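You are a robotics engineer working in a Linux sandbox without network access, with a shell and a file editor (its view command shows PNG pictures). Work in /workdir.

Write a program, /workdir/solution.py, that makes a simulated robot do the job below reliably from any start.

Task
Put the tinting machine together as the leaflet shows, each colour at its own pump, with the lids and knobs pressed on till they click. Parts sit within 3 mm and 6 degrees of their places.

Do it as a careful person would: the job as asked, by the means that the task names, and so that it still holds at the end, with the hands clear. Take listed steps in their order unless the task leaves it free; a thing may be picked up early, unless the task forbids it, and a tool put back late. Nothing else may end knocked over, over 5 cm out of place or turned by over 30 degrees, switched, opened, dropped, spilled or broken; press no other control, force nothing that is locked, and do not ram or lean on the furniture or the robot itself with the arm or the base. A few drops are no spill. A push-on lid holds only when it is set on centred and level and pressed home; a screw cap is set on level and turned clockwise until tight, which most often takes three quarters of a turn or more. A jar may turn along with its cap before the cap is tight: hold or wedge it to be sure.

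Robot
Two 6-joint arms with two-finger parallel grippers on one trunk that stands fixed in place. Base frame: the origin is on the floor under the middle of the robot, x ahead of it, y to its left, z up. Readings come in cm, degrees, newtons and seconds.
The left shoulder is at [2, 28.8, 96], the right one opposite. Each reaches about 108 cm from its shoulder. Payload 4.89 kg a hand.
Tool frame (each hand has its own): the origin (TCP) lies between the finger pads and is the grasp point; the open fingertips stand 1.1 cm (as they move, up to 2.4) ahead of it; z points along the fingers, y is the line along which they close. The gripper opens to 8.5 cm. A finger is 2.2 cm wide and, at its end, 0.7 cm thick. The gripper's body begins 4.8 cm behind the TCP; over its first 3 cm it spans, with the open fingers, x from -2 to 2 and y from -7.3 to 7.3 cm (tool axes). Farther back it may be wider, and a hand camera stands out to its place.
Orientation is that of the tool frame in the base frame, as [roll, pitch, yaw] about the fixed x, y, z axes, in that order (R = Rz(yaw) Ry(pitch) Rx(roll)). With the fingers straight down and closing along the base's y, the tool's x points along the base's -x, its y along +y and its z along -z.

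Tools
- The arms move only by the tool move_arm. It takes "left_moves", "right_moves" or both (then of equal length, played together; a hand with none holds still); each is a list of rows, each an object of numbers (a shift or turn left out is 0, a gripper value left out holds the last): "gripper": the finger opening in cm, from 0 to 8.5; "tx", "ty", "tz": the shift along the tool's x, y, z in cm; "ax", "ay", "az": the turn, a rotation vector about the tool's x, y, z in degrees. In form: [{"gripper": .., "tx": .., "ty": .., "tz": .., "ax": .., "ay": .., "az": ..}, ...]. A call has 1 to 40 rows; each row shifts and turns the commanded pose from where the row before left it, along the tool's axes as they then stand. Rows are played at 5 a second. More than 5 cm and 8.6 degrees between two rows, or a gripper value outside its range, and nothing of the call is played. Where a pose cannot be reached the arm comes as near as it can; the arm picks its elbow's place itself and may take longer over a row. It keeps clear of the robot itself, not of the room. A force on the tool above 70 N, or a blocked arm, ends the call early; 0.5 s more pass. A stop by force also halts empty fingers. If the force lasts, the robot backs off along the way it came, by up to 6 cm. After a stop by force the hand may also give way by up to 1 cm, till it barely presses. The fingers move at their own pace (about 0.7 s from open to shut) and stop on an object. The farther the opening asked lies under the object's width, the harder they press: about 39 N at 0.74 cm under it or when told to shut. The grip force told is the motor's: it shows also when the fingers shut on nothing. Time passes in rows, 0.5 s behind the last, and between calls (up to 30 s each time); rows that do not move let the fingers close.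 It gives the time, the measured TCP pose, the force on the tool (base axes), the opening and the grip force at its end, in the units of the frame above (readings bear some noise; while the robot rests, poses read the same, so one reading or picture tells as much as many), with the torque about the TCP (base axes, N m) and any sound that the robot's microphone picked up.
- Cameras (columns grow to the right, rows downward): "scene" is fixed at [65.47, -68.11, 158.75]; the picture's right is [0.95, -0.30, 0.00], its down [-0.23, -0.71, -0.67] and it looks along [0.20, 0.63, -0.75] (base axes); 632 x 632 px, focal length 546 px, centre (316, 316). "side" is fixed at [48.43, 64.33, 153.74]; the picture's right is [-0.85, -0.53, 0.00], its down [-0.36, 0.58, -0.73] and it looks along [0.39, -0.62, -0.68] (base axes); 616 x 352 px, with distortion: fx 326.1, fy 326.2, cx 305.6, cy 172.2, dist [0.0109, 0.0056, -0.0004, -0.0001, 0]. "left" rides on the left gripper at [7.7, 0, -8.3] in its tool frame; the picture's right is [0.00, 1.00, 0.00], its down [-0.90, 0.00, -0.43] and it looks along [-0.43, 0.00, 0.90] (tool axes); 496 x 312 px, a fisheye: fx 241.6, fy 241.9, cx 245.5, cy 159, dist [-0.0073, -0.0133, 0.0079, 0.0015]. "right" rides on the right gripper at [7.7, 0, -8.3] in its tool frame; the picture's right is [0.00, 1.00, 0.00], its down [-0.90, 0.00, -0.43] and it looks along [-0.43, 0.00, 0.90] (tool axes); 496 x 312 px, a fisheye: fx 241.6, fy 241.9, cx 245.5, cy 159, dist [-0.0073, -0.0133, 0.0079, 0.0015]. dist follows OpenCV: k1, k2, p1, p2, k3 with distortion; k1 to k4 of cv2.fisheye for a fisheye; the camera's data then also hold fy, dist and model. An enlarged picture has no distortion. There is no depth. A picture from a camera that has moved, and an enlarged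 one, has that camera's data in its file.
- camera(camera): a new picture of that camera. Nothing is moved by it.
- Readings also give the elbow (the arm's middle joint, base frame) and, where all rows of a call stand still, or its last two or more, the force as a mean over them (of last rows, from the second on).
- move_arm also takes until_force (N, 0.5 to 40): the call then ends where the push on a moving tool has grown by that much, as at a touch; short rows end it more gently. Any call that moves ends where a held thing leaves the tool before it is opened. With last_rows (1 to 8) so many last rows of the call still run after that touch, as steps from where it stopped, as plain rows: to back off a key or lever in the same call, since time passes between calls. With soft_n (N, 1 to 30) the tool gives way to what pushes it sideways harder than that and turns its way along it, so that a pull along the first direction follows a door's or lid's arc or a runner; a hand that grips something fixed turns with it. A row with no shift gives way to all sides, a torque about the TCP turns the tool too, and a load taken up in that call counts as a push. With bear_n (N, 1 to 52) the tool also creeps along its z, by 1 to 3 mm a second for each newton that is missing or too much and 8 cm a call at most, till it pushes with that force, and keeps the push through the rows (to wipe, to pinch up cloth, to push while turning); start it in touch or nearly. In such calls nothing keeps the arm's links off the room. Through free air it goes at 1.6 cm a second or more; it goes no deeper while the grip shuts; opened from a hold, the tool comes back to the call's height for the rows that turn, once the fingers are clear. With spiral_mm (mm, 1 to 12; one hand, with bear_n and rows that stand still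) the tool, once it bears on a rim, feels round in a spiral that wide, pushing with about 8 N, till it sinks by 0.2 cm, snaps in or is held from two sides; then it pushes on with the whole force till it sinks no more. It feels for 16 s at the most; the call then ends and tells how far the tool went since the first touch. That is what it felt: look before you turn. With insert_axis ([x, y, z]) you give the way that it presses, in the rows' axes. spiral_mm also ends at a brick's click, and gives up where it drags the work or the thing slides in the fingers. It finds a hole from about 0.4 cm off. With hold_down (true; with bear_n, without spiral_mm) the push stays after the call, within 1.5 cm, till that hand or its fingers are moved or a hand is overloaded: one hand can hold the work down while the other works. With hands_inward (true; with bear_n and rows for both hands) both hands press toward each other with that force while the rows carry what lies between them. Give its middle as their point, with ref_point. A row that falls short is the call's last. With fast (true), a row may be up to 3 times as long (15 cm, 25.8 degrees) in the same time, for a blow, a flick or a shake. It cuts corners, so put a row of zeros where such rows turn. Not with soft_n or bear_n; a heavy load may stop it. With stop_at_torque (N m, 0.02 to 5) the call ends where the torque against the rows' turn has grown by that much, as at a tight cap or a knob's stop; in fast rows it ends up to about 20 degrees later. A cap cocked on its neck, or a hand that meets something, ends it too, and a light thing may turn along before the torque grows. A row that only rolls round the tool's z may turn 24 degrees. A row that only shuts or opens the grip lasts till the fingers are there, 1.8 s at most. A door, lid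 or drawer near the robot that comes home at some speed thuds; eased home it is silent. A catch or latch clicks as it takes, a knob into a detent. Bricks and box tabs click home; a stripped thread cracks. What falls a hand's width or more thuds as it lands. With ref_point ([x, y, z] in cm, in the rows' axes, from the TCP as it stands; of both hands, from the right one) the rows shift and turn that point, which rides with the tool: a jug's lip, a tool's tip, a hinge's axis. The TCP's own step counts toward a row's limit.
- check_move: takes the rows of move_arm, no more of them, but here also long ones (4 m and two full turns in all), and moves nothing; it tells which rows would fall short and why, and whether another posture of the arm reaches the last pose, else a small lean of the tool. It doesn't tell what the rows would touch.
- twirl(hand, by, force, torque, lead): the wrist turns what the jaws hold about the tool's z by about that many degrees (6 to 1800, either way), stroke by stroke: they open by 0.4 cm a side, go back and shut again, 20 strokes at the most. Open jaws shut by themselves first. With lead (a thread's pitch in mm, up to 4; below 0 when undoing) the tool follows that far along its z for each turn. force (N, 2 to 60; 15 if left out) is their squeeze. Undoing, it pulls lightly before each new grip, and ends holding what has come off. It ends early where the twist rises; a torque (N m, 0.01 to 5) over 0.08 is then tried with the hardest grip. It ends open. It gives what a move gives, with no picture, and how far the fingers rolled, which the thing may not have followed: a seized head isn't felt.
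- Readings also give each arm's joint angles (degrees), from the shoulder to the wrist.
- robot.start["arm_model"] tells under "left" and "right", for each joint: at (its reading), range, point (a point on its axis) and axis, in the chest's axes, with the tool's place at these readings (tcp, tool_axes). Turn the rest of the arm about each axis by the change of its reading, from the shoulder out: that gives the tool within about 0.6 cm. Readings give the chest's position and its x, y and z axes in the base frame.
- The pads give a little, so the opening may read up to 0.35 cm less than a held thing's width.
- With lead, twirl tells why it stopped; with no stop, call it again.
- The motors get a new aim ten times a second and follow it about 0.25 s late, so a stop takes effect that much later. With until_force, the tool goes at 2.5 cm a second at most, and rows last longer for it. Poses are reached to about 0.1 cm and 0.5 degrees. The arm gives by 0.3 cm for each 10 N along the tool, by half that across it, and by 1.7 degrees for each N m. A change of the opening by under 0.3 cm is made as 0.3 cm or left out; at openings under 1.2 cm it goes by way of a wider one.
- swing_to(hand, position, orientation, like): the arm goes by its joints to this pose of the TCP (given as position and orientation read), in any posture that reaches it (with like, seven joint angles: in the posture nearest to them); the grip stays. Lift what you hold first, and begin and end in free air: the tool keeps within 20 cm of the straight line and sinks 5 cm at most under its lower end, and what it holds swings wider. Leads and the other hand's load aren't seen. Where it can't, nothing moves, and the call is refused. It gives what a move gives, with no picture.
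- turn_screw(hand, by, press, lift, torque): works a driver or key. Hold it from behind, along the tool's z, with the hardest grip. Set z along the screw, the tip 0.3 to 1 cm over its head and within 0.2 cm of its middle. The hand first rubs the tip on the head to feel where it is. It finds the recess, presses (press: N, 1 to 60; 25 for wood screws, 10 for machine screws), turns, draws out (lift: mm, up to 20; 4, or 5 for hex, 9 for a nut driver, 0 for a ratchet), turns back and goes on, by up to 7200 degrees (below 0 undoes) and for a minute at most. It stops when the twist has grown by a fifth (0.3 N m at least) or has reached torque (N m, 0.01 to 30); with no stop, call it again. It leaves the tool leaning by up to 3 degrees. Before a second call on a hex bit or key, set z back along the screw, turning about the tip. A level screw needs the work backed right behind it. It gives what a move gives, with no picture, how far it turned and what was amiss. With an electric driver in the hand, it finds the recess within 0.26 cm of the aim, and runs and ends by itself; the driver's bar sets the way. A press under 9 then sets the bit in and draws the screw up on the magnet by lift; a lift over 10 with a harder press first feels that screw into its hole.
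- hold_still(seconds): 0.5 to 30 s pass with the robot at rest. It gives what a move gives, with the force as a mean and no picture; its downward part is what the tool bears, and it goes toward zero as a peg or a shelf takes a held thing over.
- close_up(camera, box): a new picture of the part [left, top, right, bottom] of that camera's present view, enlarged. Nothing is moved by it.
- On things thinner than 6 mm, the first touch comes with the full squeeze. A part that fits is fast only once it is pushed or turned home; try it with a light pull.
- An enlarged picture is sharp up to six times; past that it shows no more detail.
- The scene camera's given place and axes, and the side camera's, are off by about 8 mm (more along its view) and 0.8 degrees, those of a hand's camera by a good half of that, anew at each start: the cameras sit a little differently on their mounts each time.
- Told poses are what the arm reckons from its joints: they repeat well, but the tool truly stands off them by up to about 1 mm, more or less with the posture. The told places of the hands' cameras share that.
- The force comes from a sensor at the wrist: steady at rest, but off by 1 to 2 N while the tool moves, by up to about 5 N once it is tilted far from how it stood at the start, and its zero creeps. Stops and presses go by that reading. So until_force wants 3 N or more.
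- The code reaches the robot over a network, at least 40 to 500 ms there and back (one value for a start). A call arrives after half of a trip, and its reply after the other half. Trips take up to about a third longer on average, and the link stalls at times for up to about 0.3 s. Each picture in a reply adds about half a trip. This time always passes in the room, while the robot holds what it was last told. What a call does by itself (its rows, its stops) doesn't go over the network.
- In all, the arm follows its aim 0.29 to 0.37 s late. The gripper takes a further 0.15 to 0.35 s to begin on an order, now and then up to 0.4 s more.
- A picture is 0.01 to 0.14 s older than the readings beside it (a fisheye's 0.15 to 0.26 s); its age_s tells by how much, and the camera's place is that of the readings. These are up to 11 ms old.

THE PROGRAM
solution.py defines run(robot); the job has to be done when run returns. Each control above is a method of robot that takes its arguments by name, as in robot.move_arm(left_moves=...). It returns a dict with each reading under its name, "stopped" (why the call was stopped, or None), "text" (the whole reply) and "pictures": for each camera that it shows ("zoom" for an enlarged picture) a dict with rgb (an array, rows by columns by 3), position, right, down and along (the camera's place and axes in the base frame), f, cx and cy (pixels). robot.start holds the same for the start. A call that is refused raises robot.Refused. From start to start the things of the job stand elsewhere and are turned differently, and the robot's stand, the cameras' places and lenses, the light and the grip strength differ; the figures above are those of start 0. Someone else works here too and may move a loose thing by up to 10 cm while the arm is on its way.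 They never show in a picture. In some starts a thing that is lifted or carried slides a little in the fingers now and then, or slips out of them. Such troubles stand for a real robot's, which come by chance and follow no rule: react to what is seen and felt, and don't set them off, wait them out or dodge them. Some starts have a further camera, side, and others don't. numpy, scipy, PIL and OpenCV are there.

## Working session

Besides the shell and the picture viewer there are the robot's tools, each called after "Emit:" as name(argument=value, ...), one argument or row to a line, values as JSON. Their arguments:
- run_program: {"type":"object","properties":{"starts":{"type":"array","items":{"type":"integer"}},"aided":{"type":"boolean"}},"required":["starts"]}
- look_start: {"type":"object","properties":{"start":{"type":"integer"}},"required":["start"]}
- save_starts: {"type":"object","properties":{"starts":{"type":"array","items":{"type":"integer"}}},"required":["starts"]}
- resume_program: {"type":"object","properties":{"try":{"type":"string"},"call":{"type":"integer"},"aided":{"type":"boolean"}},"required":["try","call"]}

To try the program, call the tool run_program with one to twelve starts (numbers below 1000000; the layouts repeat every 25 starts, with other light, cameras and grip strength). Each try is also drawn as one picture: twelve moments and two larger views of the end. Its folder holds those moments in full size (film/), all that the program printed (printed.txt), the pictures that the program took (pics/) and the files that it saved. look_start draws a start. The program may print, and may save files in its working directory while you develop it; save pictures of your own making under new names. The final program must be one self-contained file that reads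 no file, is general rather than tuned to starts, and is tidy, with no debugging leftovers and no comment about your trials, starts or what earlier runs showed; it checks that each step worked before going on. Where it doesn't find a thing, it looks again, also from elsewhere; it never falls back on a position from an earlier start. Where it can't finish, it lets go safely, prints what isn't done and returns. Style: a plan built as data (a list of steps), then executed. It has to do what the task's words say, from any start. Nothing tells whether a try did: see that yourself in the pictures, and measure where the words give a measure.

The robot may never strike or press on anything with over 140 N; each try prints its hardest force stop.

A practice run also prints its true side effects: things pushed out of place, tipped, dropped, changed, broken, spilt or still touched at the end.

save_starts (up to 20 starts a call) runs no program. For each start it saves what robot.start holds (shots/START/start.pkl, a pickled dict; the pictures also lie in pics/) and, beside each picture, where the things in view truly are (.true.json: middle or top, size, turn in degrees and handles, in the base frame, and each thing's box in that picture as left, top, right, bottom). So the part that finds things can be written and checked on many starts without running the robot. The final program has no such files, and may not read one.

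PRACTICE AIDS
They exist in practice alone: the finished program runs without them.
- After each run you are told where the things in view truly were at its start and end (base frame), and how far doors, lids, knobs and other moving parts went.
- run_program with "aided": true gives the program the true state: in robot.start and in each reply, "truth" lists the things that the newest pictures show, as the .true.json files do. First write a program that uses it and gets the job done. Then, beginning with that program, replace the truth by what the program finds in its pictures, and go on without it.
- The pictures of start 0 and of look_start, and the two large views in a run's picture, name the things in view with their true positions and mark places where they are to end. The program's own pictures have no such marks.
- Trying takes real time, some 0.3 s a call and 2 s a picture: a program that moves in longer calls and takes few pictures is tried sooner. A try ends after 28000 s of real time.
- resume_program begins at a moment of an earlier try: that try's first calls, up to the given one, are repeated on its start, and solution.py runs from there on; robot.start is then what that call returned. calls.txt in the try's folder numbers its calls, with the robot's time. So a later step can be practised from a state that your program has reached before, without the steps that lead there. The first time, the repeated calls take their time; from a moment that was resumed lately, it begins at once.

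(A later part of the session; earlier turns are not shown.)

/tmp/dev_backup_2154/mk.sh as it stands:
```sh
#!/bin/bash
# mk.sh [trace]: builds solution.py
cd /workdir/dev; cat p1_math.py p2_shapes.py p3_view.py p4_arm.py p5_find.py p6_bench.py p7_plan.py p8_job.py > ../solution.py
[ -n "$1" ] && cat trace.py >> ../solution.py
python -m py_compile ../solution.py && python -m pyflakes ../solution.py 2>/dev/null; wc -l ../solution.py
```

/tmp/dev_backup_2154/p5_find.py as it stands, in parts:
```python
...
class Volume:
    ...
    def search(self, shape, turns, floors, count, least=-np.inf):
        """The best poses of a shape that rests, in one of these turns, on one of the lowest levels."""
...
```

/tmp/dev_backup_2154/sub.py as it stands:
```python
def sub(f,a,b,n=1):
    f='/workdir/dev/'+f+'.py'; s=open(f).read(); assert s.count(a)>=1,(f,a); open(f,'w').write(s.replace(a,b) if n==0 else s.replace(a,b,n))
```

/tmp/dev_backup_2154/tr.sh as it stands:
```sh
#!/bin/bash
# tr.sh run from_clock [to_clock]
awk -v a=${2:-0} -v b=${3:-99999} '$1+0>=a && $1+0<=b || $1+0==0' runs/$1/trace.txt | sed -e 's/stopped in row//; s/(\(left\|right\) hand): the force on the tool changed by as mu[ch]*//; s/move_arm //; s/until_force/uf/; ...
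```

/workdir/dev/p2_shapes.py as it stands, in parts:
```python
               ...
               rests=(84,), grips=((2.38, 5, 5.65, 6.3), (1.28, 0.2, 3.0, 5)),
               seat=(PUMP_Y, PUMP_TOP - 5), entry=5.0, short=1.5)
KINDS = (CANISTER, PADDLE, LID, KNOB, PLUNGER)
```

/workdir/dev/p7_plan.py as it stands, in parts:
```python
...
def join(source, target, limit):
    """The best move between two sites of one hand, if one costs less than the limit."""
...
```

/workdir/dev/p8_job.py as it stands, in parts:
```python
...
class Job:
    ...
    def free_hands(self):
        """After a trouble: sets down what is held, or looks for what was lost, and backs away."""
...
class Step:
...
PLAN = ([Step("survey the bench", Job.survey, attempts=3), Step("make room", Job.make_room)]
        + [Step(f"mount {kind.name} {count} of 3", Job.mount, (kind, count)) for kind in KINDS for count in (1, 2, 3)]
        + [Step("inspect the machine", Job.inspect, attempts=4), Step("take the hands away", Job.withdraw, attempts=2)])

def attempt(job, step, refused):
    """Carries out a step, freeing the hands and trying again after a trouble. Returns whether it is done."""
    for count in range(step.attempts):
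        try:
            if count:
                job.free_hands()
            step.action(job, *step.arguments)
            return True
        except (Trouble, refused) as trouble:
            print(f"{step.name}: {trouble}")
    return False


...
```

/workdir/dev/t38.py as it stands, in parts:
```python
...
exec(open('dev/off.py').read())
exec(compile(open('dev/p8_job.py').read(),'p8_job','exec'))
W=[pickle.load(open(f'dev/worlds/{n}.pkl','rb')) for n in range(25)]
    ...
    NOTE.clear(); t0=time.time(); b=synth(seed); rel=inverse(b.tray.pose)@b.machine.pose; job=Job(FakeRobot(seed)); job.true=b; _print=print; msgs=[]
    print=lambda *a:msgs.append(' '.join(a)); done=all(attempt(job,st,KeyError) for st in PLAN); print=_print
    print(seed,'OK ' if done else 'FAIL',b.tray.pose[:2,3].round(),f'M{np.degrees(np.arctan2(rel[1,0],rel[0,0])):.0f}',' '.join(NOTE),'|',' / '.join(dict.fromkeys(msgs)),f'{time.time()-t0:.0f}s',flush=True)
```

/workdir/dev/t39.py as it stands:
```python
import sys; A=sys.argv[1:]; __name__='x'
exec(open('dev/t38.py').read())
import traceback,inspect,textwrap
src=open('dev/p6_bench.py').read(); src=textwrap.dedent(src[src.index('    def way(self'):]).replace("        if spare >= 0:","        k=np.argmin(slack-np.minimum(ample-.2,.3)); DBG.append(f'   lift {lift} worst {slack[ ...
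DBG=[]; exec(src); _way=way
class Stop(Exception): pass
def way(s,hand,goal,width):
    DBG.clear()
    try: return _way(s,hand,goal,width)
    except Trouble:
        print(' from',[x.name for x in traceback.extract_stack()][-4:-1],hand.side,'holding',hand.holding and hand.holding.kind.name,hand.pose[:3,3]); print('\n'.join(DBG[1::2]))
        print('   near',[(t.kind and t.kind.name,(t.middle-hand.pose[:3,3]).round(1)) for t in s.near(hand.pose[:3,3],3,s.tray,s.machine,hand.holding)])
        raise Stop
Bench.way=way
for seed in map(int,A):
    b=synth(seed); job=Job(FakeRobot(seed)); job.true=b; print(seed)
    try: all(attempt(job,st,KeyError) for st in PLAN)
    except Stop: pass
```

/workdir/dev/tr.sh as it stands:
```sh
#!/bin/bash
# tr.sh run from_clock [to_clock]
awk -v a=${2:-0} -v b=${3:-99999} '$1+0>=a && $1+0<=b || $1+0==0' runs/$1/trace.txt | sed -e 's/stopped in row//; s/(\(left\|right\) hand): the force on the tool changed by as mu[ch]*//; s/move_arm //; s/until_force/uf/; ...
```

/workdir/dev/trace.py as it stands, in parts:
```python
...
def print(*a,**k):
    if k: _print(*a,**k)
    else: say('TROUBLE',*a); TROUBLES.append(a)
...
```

Emit:
run_program(
  starts=[100,114,115,118,122],
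  aided=true,
)

```text
start 100: the program ran to its end; ended at 1328 s after 506 calls; force stops 0; side effects: none; picture: runs/023_start100/film.png
truly, at the start (base frame, cm): tinting machine middle [81.6, -3.0, 85.0], turned -90.0 degrees; red canister middle [86.6, 21.0, 84.7], turned -73.0 degrees; stirring paddle middle [97.9, -17.8, 82.1], turned -90.0 degrees; red plunger middle [90.7, -41.1, 84.2], turned -120.0 degrees; yellow canister middle [87.1, 33.2, 84.7], turned -90.0 degrees; stirring paddle middle [94.8, -12.0, 81.9], turned 163.0 degrees; yellow plunger middle [82.9, -42.2, 84.2], turned -156.0 degrees; blue canister middle [92.8, 12.1, 84.8], turned -85.0 degrees; stirring paddle middle [97.9, -33.7, 82.9], turned -92.0 degrees; blue plunger middle [71.5, -14.8, 84.2], turned -161.0 degrees; canister lid middle [76.5, 38.6, 81.3], turned -144.0 degrees; grey stirrer knob middle [70.7, -22.6, 81.8], turned -84.0 degrees; canister lid middle [73.2, 25.6, 81.6], turned -162.0 degrees; grey stirrer knob middle [76.3, -30.3, 81.8], turned -25.0 degrees; canister lid middle [76.8, 15.8, 81.6], turned -90.0 degrees; grey stirrer knob middle [72.4, -35.4, 81.8], turned 45.0 degrees
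truly, at the end (base frame, cm): tinting machine middle [81.6, -3.0, 85.0], turned -90.0 degrees; red canister middle [84.9, 6.0, 87.3], turned -97.0 degrees; stirring paddle middle [84.9, -12.1, 88.7], turned -130.0 degrees; red plunger middle [78.4, 5.9, 87.4], turned -84.0 degrees; yellow canister middle [84.9, -3.0, 87.3], turned -112.0 degrees; stirring paddle middle [84.9, -3.0, 88.7], turned -70.0 degrees; yellow plunger middle [78.4, -3.0, 87.4], turned -151.0 degrees; blue canister middle [84.9, -12.0, 87.3], turned -131.0 degrees; stirring paddle middle [84.9, 6.0, 88.7], turned -109.0 degrees; blue plunger middle [78.4, -12.0, 87.4], turned -166.0 degrees; canister lid middle [84.9, -3.0, 91.1], turned 101.0 degrees; grey stirrer knob middle [84.9, -3.0, 93.5], turned -51.0 degrees; canister lid middle [84.9, 6.0, 91.1], turned -177.0 degrees; grey stirrer knob middle [84.9, -12.1, 93.5], turned -71.0 degrees; canister lid middle [84.9, -12.0, 91.1], turned -134.0 degrees; grey stirrer knob middle [84.9, 6.0, 93.5], turned 81.0 degrees
done 15 troubles 2 pics 117 real 1714s cpu 95s mem 332

start 114: the program ran to its end; ended at 937 s after 471 calls; force stops 0; side effects: none; picture: runs/023_start114/film.png
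truly, at the start (base frame, cm): tinting machine middle [81.6, -8.0, 85.0], turned -90.0 degrees; red canister middle [81.4, 23.1, 84.7], turned 0.0 degrees; stirring paddle middle [72.8, -56.2, 81.6], turned 22.0 degrees; red plunger middle [105.2, -19.0, 81.5], turned 107.0 degrees; yellow canister middle [87.5, 30.9, 84.7], turned -144.0 degrees; stirring paddle middle [88.4, -36.0, 85.7], turned -45.0 degrees; yellow plunger middle [94.3, -33.0, 83.3], turned -178.0 degrees; blue canister middle [94.4, 18.0, 84.8], turned 63.0 degrees; stirring paddle middle [83.6, -56.6, 81.6], turned -22.0 degrees; blue plunger middle [91.7, -2.7, 84.2], turned 131.0 degrees; canister lid middle [72.0, 31.0, 81.5], turned 120.0 degrees; grey stirrer knob middle [71.0, -19.6, 81.8], turned 145.0 degrees; canister lid middle [72.7, 21.3, 81.6], turned -54.0 degrees; grey stirrer knob middle [74.9, -27.9, 81.8], turned 73.0 degrees; canister lid middle [76.8, 10.8, 81.6], turned -90.0 degrees; grey stirrer knob middle [79.1, -41.4, 81.8], turned 170.0 degrees
truly, at the end (base frame, cm): tinting machine middle [81.6, -8.0, 85.0], turned -90.0 degrees; red canister middle [84.9, 1.0, 87.3], turned -23.0 degrees; stirring paddle middle [84.8, -8.0, 88.7], turned 58.0 degrees; red plunger middle [78.4, 1.0, 87.4], turned -68.0 degrees; yellow canister middle [84.8, -8.0, 87.3], turned -174.0 degrees; stirring paddle middle [84.9, 1.0, 88.7], turned -17.0 degrees; yellow plunger middle [78.4, -8.0, 87.4], turned -160.0 degrees; blue canister middle [84.8, -17.0, 87.3], turned 24.0 degrees; stirring paddle middle [84.8, -17.0, 88.7], turned 133.0 degrees; blue plunger middle [78.5, -17.0, 87.4], turned 86.0 degrees; canister lid middle [84.9, 1.0, 91.1], turned 149.0 degrees; grey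 stirrer knob middle [84.9, 1.0, 93.5], turned 172.0 degrees; canister lid middle [84.8, -8.0, 91.1], turned -77.0 degrees; grey stirrer knob middle [84.8, -8.0, 93.5], turned 91.0 degrees; canister lid middle [84.8, -17.0, 91.1], turned -139.0 degrees; grey stirrer knob middle [84.8, -17.0, 93.5], turned -162.0 degrees
done 15 troubles 1 pics 113 real 1319s cpu 104s mem 330

start 115: the program ran to its end; ended at 965 s after 488 calls; force stops 0; side effects: none; picture: runs/023_start115/film.png
truly, at the start (base frame, cm): tinting machine middle [81.6, 7.0, 85.0], turned -90.0 degrees; red canister middle [92.9, 35.5, 84.8], turned -22.0 degrees; stirring paddle middle [75.3, -30.4, 85.7], turned -53.0 degrees; red plunger middle [79.9, -10.4, 84.2], turned -159.0 degrees; yellow canister middle [89.7, 48.8, 84.3], turned 128.0 degrees; stirring paddle middle [97.8, -18.0, 82.4], turned -100.0 degrees; yellow plunger middle [88.5, -27.2, 84.2], turned 3.0 degrees; blue canister middle [91.5, 27.1, 84.7], turned 133.0 degrees; stirring paddle middle [87.2, -32.5, 85.7], turned 6.0 degrees; blue plunger middle [96.1, -2.9, 81.4], turned 99.0 degrees; canister lid middle [76.2, 48.5, 81.3], turned -112.0 degrees; grey stirrer knob middle [71.7, -12.4, 81.8], turned 146.0 degrees; canister lid middle [76.8, 34.6, 81.6], turned -90.0 degrees; grey stirrer knob middle [73.1, -17.3, 81.8], turned -121.0 degrees; canister lid middle [76.8, 25.8, 81.6], turned -90.0 degrees; grey stirrer knob middle [74.7, -23.7, 81.8], turned -154.0 degrees
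truly, at the end (base frame, cm): tinting machine middle [81.6, 7.0, 85.0], turned -90.0 degrees; red canister middle [84.8, 16.0, 87.3], turned -71.0 degrees; stirring paddle middle [84.8, 7.0, 88.7], turned -17.0 degrees; red plunger middle [78.4, 16.0, 87.4], turned -164.0 degrees; yellow canister middle [84.8, 7.0, 87.3], turned 41.0 degrees; stirring paddle middle [84.8, 16.1, 88.7], turned -100.0 degrees; yellow plunger middle [78.5, 7.0, 87.4], turned 28.0 degrees; blue canister middle [84.9, -2.0, 87.3], turned 92.0 degrees; stirring paddle middle [84.9, -2.0, 88.7], turned 34.0 degrees; blue plunger middle [78.4, -2.0, 87.4], turned -82.0 degrees; canister lid middle [84.8, 16.0, 91.1], turned 149.0 degrees; grey stirrer knob middle [84.9, -2.0, 93.5], turned 161.0 degrees; canister lid middle [84.8, 7.0, 91.1], turned -105.0 degrees; grey stirrer knob middle [84.8, 7.0, 93.5], turned -57.0 degrees; canister lid middle [84.9, -2.0, 91.1], turned -66.0 degrees; grey stirrer knob middle [84.8, 16.1, 93.5], turned -112.0 degrees
done 15 troubles 2 pics 118 real 1277s cpu 88s mem 330

start 118: the program ran to its end; ended at 977 s after 448 calls; force stops 0; side effects: none; picture: runs/023_start118/film.png
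truly, at the start (base frame, cm): tinting machine middle [86.6, -8.0, 85.0], turned -90.0 degrees; red canister middle [91.1, 34.1, 84.3], turned 158.0 degrees; stirring paddle middle [93.4, -28.0, 85.7], turned -45.0 degrees; red plunger middle [80.3, -42.3, 84.2], turned -163.0 degrees; yellow canister middle [99.9, 33.7, 84.5], turned -80.0 degrees; stirring paddle middle [93.4, -36.0, 85.7], turned -45.0 degrees; yellow plunger middle [83.3, -26.3, 84.2], turned 140.0 degrees; blue canister middle [90.2, 22.9, 84.7], turned 11.0 degrees; stirring paddle middle [88.6, -57.1, 81.6], turned -23.0 degrees; blue plunger middle [96.5, -9.0, 84.2], turned 92.0 degrees; canister lid middle [78.8, 34.0, 81.3], turned 54.0 degrees; grey stirrer knob middle [75.5, -23.1, 81.8], turned -110.0 degrees; canister lid middle [78.6, 24.6, 81.6], turned -26.0 degrees; grey stirrer knob middle [81.4, -34.1, 81.8], turned 173.0 degrees; canister lid middle [81.8, 10.8, 81.6], turned -90.0 degrees; grey stirrer knob middle [81.1, -50.2, 81.3], turned -5.0 degrees
truly, at the end (base frame, cm): tinting machine middle [86.6, -8.0, 85.0], turned -90.0 degrees; red canister middle [89.8, 1.0, 87.3], turned 81.0 degrees; stirring paddle middle [89.9, -8.0, 88.7], turned -30.0 degrees; red plunger middle [83.5, 1.0, 87.4], turned -127.0 degrees; yellow canister middle [89.9, -8.0, 87.3], turned -145.0 degrees; stirring paddle middle [89.9, 1.0, 88.7], turned -20.0 degrees; yellow plunger middle [83.5, -8.0, 87.4], turned 155.0 degrees; blue canister middle [89.9, -17.0, 87.3], turned -24.0 degrees; stirring paddle middle [90.0, -17.0, 88.7], turned 131.0 degrees; blue plunger middle [83.4, -17.0, 87.4], turned 39.0 degrees; canister lid middle [89.8, 1.0, 91.1], turned -61.0 degrees;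 grey stirrer knob middle [89.9, 1.0, 93.5], turned -85.0 degrees; canister lid middle [89.9, -8.0, 91.1], turned -59.0 degrees; grey stirrer knob middle [89.9, -8.0, 93.5], turned -173.0 degrees; canister lid middle [89.9, -17.0, 91.1], turned -135.0 degrees; grey stirrer knob middle [90.0, -17.0, 93.5], turned 62.0 degrees
done 15 troubles 0 pics 104 real 1354s cpu 94s mem 340

start 122: the program ran to its end; ended at 1010 s after 518 calls; force stops 0; side effects: none; picture: runs/023_start122/film.png
truly, at the start (base frame, cm): tinting machine middle [81.6, -3.0, 85.0], turned -90.0 degrees; red canister middle [90.9, 25.9, 84.7], turned -85.0 degrees; stirring paddle middle [91.7, -24.4, 85.7], turned 156.0 degrees; red plunger middle [72.9, -45.2, 81.4], turned 4.0 degrees; yellow canister middle [88.3, 36.2, 84.7], turned 71.0 degrees; stirring paddle middle [100.4, -2.8, 82.1], turned 99.0 degrees; yellow plunger middle [71.8, -13.6, 84.2], turned 14.0 degrees; blue canister middle [93.4, 8.8, 84.8], turned 45.0 degrees; stirring paddle middle [80.0, -44.9, 84.8], turned 38.0 degrees; blue plunger middle [75.3, -30.4, 84.2], turned -169.0 degrees; canister lid middle [72.3, 33.0, 81.6], turned -61.0 degrees; grey stirrer knob middle [78.2, -23.1, 81.8], turned 37.0 degrees; canister lid middle [76.8, 24.6, 81.6], turned -90.0 degrees; grey stirrer knob middle [70.7, -33.9, 81.8], turned -58.0 degrees; canister lid middle [76.8, 15.8, 81.6], turned -90.0 degrees; grey stirrer knob middle [76.9, -36.8, 81.8], turned 137.0 degrees
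truly, at the end (base frame, cm): tinting machine middle [81.6, -3.0, 85.0], turned -90.0 degrees; red canister middle [84.9, 6.0, 87.3], turned -117.0 degrees; stirring paddle middle [84.9, -3.0, 88.7], turned 173.0 degrees; red plunger middle [78.4, 6.0, 87.4], turned 74.0 degrees; yellow canister middle [84.9, -3.0, 87.3], turned 49.0 degrees; stirring paddle middle [84.9, -12.0, 88.7], turned 12.0 degrees; yellow plunger middle [78.4, -3.0, 87.4], turned 32.0 degrees; blue canister middle [84.8, -12.0, 87.3], turned 7.0 degrees; stirring paddle middle [84.9, 6.1, 88.7], turned 76.0 degrees; blue plunger middle [78.4, -12.0, 87.4], turned -141.0 degrees; canister lid middle [84.9, 6.0, 91.1], turned -83.0 degrees; grey stirrer knob middle [84.9, -12.0, 93.5], turned 33.0 degrees; canister lid middle [84.9, -3.0, 91.1], turned -122.0 degrees; grey stirrer knob middle [84.9, 6.1, 93.5], turned -30.0 degrees; canister lid middle [84.8, -12.0, 91.1], turned -133.0 degrees; grey stirrer knob middle [84.9, -3.0, 93.5], turned -153.0 degrees
done 15 troubles 2 pics 120 real 1462s cpu 88s mem 338
```

```bash
cd /workdir; rm dev/FAULTS; for s in 100 114 115 118 122; do echo == $s; grep -E "TROUBLE|INJECT|set down|FOUND|SEARCH|station None" runs/023_start$s/trace.txt | cut -c1-130; done
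```

```text
== 100
 139.2 pick paddle [ 94.8 -12.1  81.9] t90 right cost 4.7 w3.25 th80 lean13 station None
 176.1    set down [ 76.75 -51.05  81.71] t90
 420.8 pick paddle [ 97.9 -33.7  83. ] t89 right cost 15.1 w0.76 th110 lean21 station None
 464.8    set down [ 85.03 -47.62  81.71] t90
 538.8 pick paddle [ 97.9 -18.   82.2] t90 right cost 16.1 w3.25 th100 lean10 station None
 581.3    set down [ 87.62 -39.16  82.6 ] t90
 827.9 TROUBLE mount lid 3 of 3: the part slipped out
1056.9 TROUBLE mount knob 3 of 3: the part is not seen where it was
== 114
 112.1 pick blue plunger [91.7 -2.7 84.3] t0 right cost 4.6 w2.38 th40 lean40 station None
 153.8    set down [ 77.94 -31.91  81.63] t84
 227.5 TROUBLE mount canister 2 of 3: the part is not seen where it was
== 115
 105.1 pick blue plunger [96.1 -2.9 81.4] t79 right cost 4.3 w2.38 th110 lean31 station None
 133.3    set down [ 75.3  -41.01  80.62] t84
 210.1 TROUBLE mount canister 2 of 3: the part is not seen where it was
 385.9 pick paddle [ 97.8 -18.   82.4] t85 right cost 16.0 w3.25 th90 lean11 station None
 428.3    set down [ 91.04 -13.34  82.49] t90
 872.6 TROUBLE mount plunger 3 of 3: the part slipped out
== 118
 119.0 pick blue plunger [96.5 -9.1 84.2] t0 right cost 6.0 w2.38 th40 lean40 station None
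 162.9    set down [86.83 18.14 81.53] t84
== 122
 107.4 pick paddle [100.4  -2.7  82.3] t89 right cost 3.6 w3.25 th120 lean31 station None
 136.5    set down [79.71 19.54 82.67] t90
 378.2 pick paddle [84.5 19.5 82.6] t90 left cost 12.8 w0.76 th90 lean0 station None
 411.3 TROUBLE mount paddle 3 of 3: the part slipped out
 919.6 TROUBLE mount plunger 3 of 3: the part does not go in
 939.2    set down [ 73.29 -24.4   81.71] t84
```

```bash
cd /workdir; W=170 dev/tr.sh 023_start122 845 1000 | head -70
```

```text
 854.1 width 2.37 F [1.4 1.4 -0.4]
 863.4 hold e0.46 p1.00 ev29 foot moved [0.61 0.29 -0.09] swung 3.9 err [0.08 0.06 0.04] tilt 3.6/6 pic 106
 863.4 seat moved [-0.15 -0.03 -0.08] aside [0. 0.] Me 0.48
 872.1 {'uf': 10} STOP 7 F [1.8, 1.2, -3.2] at [76.22, 5.29, 93.58]
 872.1 short 2.42 False {'search': False} F [1.8 1.2 -3.2] lateral [0.05 0.02]
 876.9 hold e0.45 p0.97 ev28 foot moved [0.07 0.06 -0.01] swung 0.2 err [0.07 0.06 0.05] tilt 0.3/3 pic 107
 876.9 seat moved [0.01 0.01 -0.07] aside [0. 0.] Me 0.49
 885.7 {'uf': 10} STOP 7 F [4.0, -0.8, -4.2] at [76.21, 5.32, 93.42]
 885.7 short 2.23 False {'search': True} F [4. -0.8 -4.2] lateral [0.11 0.07]
 890.5 hold e0.45 p0.92 ev29 foot moved [0.09 0. 0. ] swung 0.5 err [0.09 0.02 -0.02] tilt 0.4/4 pic 108
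 890.5 seat moved [0. 0. -0.06] aside [0. 0.] Me 0.49
 899.2 {'uf': 10} STOP 6 F [2.4, 0.6, -4.1] at [76.15, 5.24, 93.81]
 899.2 short 2.59 False {'search': True} F [2.4 0.6 -4.1] lateral [0.07 -0.01]
 903.8 hold e0.47 p0.90 ev29 foot moved [0.1 0.08 -0.01] swung 0.7 err [0.17 0.07 -0.02] tilt 1.0/5 pic 109
 903.8 seat moved [-0.01 0. -0.08] aside [0. 0.] Me 0.49
 916.4 {'uf': 10} STOP 5 F [2.0, 0.5, -1.9] at [76.09, 5.23, 94.15]
 916.4 short 2.92 False {'search': True} F [2. 0.5 -1.9] lateral [0.06 -0.01]
 919.6 TROUBLE mount plunger 3 of 3: the part does not go in
 919.6 free hands [('left', None, 6.05), ('right', 'red plunger', 2.37)]
 935.4 {'uf': 4} STOP 23 F [1.5, 1.1, 2.0] at [78.04, -29.16, 84.33]
 939.2 set down [73.29 -24.4 81.71] t84
 939.2 locate red plunger [75.57 -26.74 81.55]
 947.0 located [75.51 -26.7 82.01] err [0.01 0. 0.11] tilt 83.1/84 pic 112
 947.0 pick red plunger [75.5 -26.7 82. ] t83 right cost 6.5 w2.38 th40 lean43 station -9.0
 952.2 hover e0.67 p1.00 ev48 moved [0.08 -0.14 0.07] err [0.1 -0.13 0.18] tilt 83.8/84 pic 113
 960.4 width 2.37 F [1.4 1.2 1. ]
 968.7 hold e0.44 p0.75 ev25 foot moved [0.27 0.19 -0.02] swung 3.1 err [-0.18 -0.03 0.18] tilt 2.8/4 pic 114
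 968.7 seat moved [0. 0.01 -0.05] aside [0. 0.] Me 0.51
 974.4 {'uf': 5} STOP 9 F [0.5, 0.0, -1.5] at [76.77, 5.5, 95.95]
 974.4 short 4.79 False {'search': False} F [0.5 0. -1.5] lateral [-0.02 0.02]
 978.1 hold e0.45 p0.82 ev25 foot moved [-0.08 -0.09 0.01] swung 0.9 err [-0.18 -0.08 0.18] tilt 0.9/0 pic 115
 978.1 seat moved [-0.03 0.01 -0.03] aside [0. 0.] Me 0.52
 992.3 {'uf': 6} STOP 7 F [0.3, -0.9, -0.7] at [76.76, 5.49, 91.17]
 992.3 short 0.02 True {'search': True} F [0.3 -0.9 -0.7] lateral [-0.03 0.01]
 996.0 mounted red plunger True e0.56 p1.00 ev20 off [0.12 -0.04 0.01] tilt 2.0 err [-0.1 0. 0.18] tilt 0.2/0 pic 116
```

```bash
cd /workdir; python - <<'EOF'
import glob,re,collections
rows=collections.defaultdict(list)
for f in sorted(glob.glob('runs/0[12]*/trace.txt')):
    L=open(f).read().splitlines(); cur=None
    for i,l in enumerate(L):
        m=re.search(r' pick (?:\w+ )?(canister|paddle|lid|knob|plunger) ',l)
        if m: cur=m.group(1)
        m=re.search(r'short (-?[\d.]+) (True|False)',l)
        if m and cur:
            nxt=next((x for x in L[i+1:i+6] if 'mounted' in x),'')
            rows[cur].append((float(m.group(1)),m.group(2),f[5:17],'True' in nxt))
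for k,v in rows.items():
    print(k,len(v),'notin',sum(r[1]=='False' for r in v),[ (r[0],r[1][0],r[3]) for r in v if r[0]>(.3 if k in('plunger','paddle','canister') else .5)][:40])
EOF
```

```text
canister 123 notin 2 [(0.81, 'F', True), (0.82, 'F', True)]
paddle 116 notin 0 []
lid 107 notin 0 []
knob 106 notin 0 []
plunger 128 notin 28 [(4.73, 'F', False), (4.74, 'F', True), (4.81, 'F', True), (4.82, 'F', False), (4.76, 'F', False), (4.91, 'F', True), (4.73, 'F', True), (4.87, 'F', False), (4.79, 'F', True), (4.69, 'F', True), (4.75, 'F', True), (4.81, 'F', False), (4.7, 'F', True), (4.77, 'F', True), (4.75, 'F', True), (3.37, 'F', True), (4.89, 'F', True), (4.79, 'F', True), (4.73, 'F', False), (4.85, 'F', False), (4.83, 'F', False), (4.86, 'F', False), (4.77, 'F', False), (2.42, 'F', False), (2.23, 'F', False), (2.59, 'F', False), (2.92, 'F', False), (4.79, 'F', True)]
```

```bash
cd /workdir; python - <<'EOF'
import glob,re,collections
seqs=[]
for f in sorted(glob.glob('runs/0[12]*/trace.txt')):
    L=open(f).read().splitlines(); cur=None
    for i,l in enumerate(L):
        m=re.search(r' pick (?:\w+ )?(canister|paddle|lid|knob|plunger) .* (t\d+) .*(w[\d.]+ th-?\d+)',l)
        if m: cur=[f[5:17],m.group(2),m.group(3)] if m.group(1)=='plunger' else None; cur and seqs.append(cur)
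        m=re.search(r'short (-?[\d.]+) (True|False)',l)
        if m and cur: cur.append(float(m.group(1)))
print(collections.Counter(len(s)-3 for s in seqs))
for s in seqs:
    if len(s)>4: print(s)
print(collections.Counter((s[2],len(s)>4) for s in seqs if len(s)>3))
EOF
```

```text
Counter({0: 95, 1: 76, 2: 24, 4: 1})
['018_start204', 't77', 'w2.38 th70', 4.73, -0.09]
['018_start226', 't84', 'w2.38 th40', 4.74, -0.01]
['018_start482', 't0', 'w2.38 th-0', 4.81, 0.06]
['018_start921', 't0', 'w2.38 th10', 4.82, 0.06]
['018_start921', 't0', 'w2.38 th10', 4.76, 0.05]
['020_start130', 't0', 'w2.38 th-0', 4.91, 0.13]
['020_start130', 't0', 'w2.38 th-0', 4.73, 0.0]
['020_start148', 't0', 'w2.38 th-0', 4.87, 0.02]
['021_start128', 't94', 'w2.38 th70', 4.79, -0.13]
['021_start134', 't0', 'w2.38 th10', 4.69, -0.02]
['021_start138', 't83', 'w2.38 th40', 4.75, 0.04]
['021_start139', 't0', 'w2.38 th10', 4.81, 0.07]
['021_start139', 't0', 'w2.38 th10', 4.7, -0.02]
['021_start139', 't83', 'w2.38 th60', 4.77, -0.04]
['021_start140', 't0', 'w2.38 th20', 4.75, 0.02]
['021_start145', 't84', 'w2.38 th40', 3.37, 0.01]
['022_start119', 't0', 'w2.38 th-0', 4.89, 0.05]
['022_start119', 't0', 'w2.38 th10', 4.79, 0.03]
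['022_start140', 't83', 'w2.38 th40', 4.73, -0.02]
['022_start143', 't0', 'w2.38 th20', 4.85, 0.02]
['022_start168', 't0', 'w2.38 th20', 4.83, 0.06]
['023_start100', 't0', 'w2.38 th0', 4.86, 0.13]
['023_start118', 't84', 'w2.38 th30', 4.77, 0.02]
['023_start122', 't94', 'w2.38 th50', 2.42, 2.23, 2.59, 2.92]
['023_start122', 't83', 'w2.38 th40', 4.79, 0.02]
Counter({('w2.38 th-0', False): 29, ('w2.38 th10', False): 25, ('w2.38 th0', False): 7, ('w2.38 th10', True): 6, ('w2.38 th20', False): 5, ('w2.38 th40', True): 5, ('w2.38 th-0', True): 5, ('w2.38 th50', False): 4, ('w2.38 th30', False): 4, ('w2.38 th20', True): 3, ('w2.38 th70', True): 2, ('w2.38 th70', False): 1, ('w2.38 th60', True): 1, ('w2.38 th0', True): 1, ('w2.38 th-70', False): 1, ('w2.38 th30', True): 1, ('w2.38 th50', True): 1})
```

```bash
cd /workdir; grep -n -E " (87[0-3]|916)\.[0-9]" runs/023_start122/calls.txt | cut -c1-160 | head; head -3 runs/023_start122/calls.txt | cut -c1-200
```

```text
447:447 870.2 s move_arm
448:448 872.1 s move_arm
472:472 916.4 s move_arm
1 3.7 s move_arm
2 6.6 s move_arm
3 6.6 s close_up
```

```bash
cd /workdir; cat > solution.py <<'EOF'
def run(robot):
    r = robot.move_arm(right_moves=[dict(gripper=4.0)])
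    r = robot.hold_still(seconds=1)
    r = robot.move_arm(right_moves=[dict(tz=-1)] * 6)
    print(r["right_position"], r.get("heard"))
EOF
```

```text
(no output)
```

Emit:
resume_program(
  try="runs/023_start122",
  call=472,
  aided=true,
)

```text
start 122: the program ran to its end; ended at 921 s after 3 calls; force stops 0; side effects: none; picture: runs/024_start122/film.png
truly, at the start (base frame, cm): tinting machine middle [81.6, -3.0, 85.0], turned -90.0 degrees; red canister middle [90.9, 25.9, 84.7], turned -85.0 degrees; stirring paddle middle [91.7, -24.4, 85.7], turned 156.0 degrees; red plunger middle [72.9, -45.2, 81.4], turned 4.0 degrees; yellow canister middle [88.3, 36.2, 84.7], turned 71.0 degrees; stirring paddle middle [100.4, -2.8, 82.1], turned 99.0 degrees; yellow plunger middle [71.8, -13.6, 84.2], turned 14.0 degrees; blue canister middle [93.4, 8.8, 84.8], turned 45.0 degrees; stirring paddle middle [80.0, -44.9, 84.8], turned 38.0 degrees; blue plunger middle [75.3, -30.4, 84.2], turned -169.0 degrees; canister lid middle [72.3, 33.0, 81.6], turned -61.0 degrees; grey stirrer knob middle [78.2, -23.1, 81.8], turned 37.0 degrees; canister lid middle [76.8, 24.6, 81.6], turned -90.0 degrees; grey stirrer knob middle [70.7, -33.9, 81.8], turned -58.0 degrees; canister lid middle [76.8, 15.8, 81.6], turned -90.0 degrees; grey stirrer knob middle [76.9, -36.8, 81.8], turned 137.0 degrees
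truly, at the end (base frame, cm): tinting machine middle [81.6, -3.0, 85.0], turned -90.0 degrees; red canister middle [84.8, 6.0, 87.3], turned -117.0 degrees; stirring paddle middle [84.9, -3.0, 88.7], turned 174.0 degrees; red plunger middle [78.4, 6.0, 87.4], turned 75.0 degrees; yellow canister middle [84.9, -3.0, 87.3], turned 49.0 degrees; stirring paddle middle [84.9, -12.0, 88.7], turned 12.0 degrees; yellow plunger middle [78.4, -3.0, 87.4], turned 32.0 degrees; blue canister middle [84.8, -12.0, 87.3], turned 7.0 degrees; stirring paddle middle [84.9, 6.1, 88.7], turned 76.0 degrees; blue plunger middle [78.3, -12.0, 87.4], turned -141.0 degrees; canister lid middle [84.8, 6.0, 91.1], turned -83.0 degrees; grey stirrer knob middle [84.9, -12.0, 93.5], turned 33.0 degrees; canister lid middle [84.9, -3.0, 91.1], turned -122.0 degrees; grey stirrer knob middle [84.9, 6.1, 93.5], turned -30.0 degrees; canister lid middle [84.8, -12.0, 91.1], turned -133.0 degrees; grey stirrer knob middle [84.9, -3.0, 93.5], turned -153.0 degrees
[71.96, 3.96, 98.42] None
```

```bash
cd /workdir; python - <<'EOF'
exec(open('dev/sub.py').read())
sub('p2_shapes','entry=5.0, short=1.5','entry=5.0, short=3.2')
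s=open('dev/p8_job.py').read(); i=s.index('def attempt(')
s=s[:i]+'''def attempt(job, step):
    """Carries out a step, freeing the hands and trying again after a trouble. Returns whether it is done."""
    for count in range(step.attempts):
        try:
            if count:
                job.free_hands()
            step.action(job, *step.arguments)
            return True
        except Exception as trouble:    # a refused call or an unusable picture must not leave a part in the hand
            print(f"{step.name}: {trouble}")
    return False


def run(robot):
    job = Job(robot)
    for index, step in enumerate(PLAN):
        if not attempt(job, step):
            attempt(job, Step("let go", Job.free_hands, attempts=2))
            undone = PLAN[index:-1] if attempt(job, PLAN[-1]) else PLAN[index:]
            print("Not done:", "; ".join(step.name for step in undone) or "nothing")
            return
'''
open('dev/p8_job.py','w').write(s)
EOF
sed -i 's/attempt(job,st,KeyError)/attempt(job,st)/' dev/t38.py dev/t39.py; ls dev/FAULTS; dev/mk.sh; awk 'length>120{print FILENAME":"FNR": "length}' solution.py; python dev/t38.py 1003 56; grep -n -i -E "open\(|pickle|truth|print\(|start [0-9]|trial|TODO" solution.py; cp solution.py /tmp/final_v1.py
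```

```text
1887 ../solution.py
1003 OK  [67. 12.] M-90  |  11s
56 OK  [ 82. -13.] M-164 rg:plu84 |  27s
1876:            print(f"{step.name}: {trouble}")
1886:            print("Not done:", "; ".join(step.name for step in undone) or "nothing")
ls: cannot access 'dev/FAULTS': No such file or directory
```

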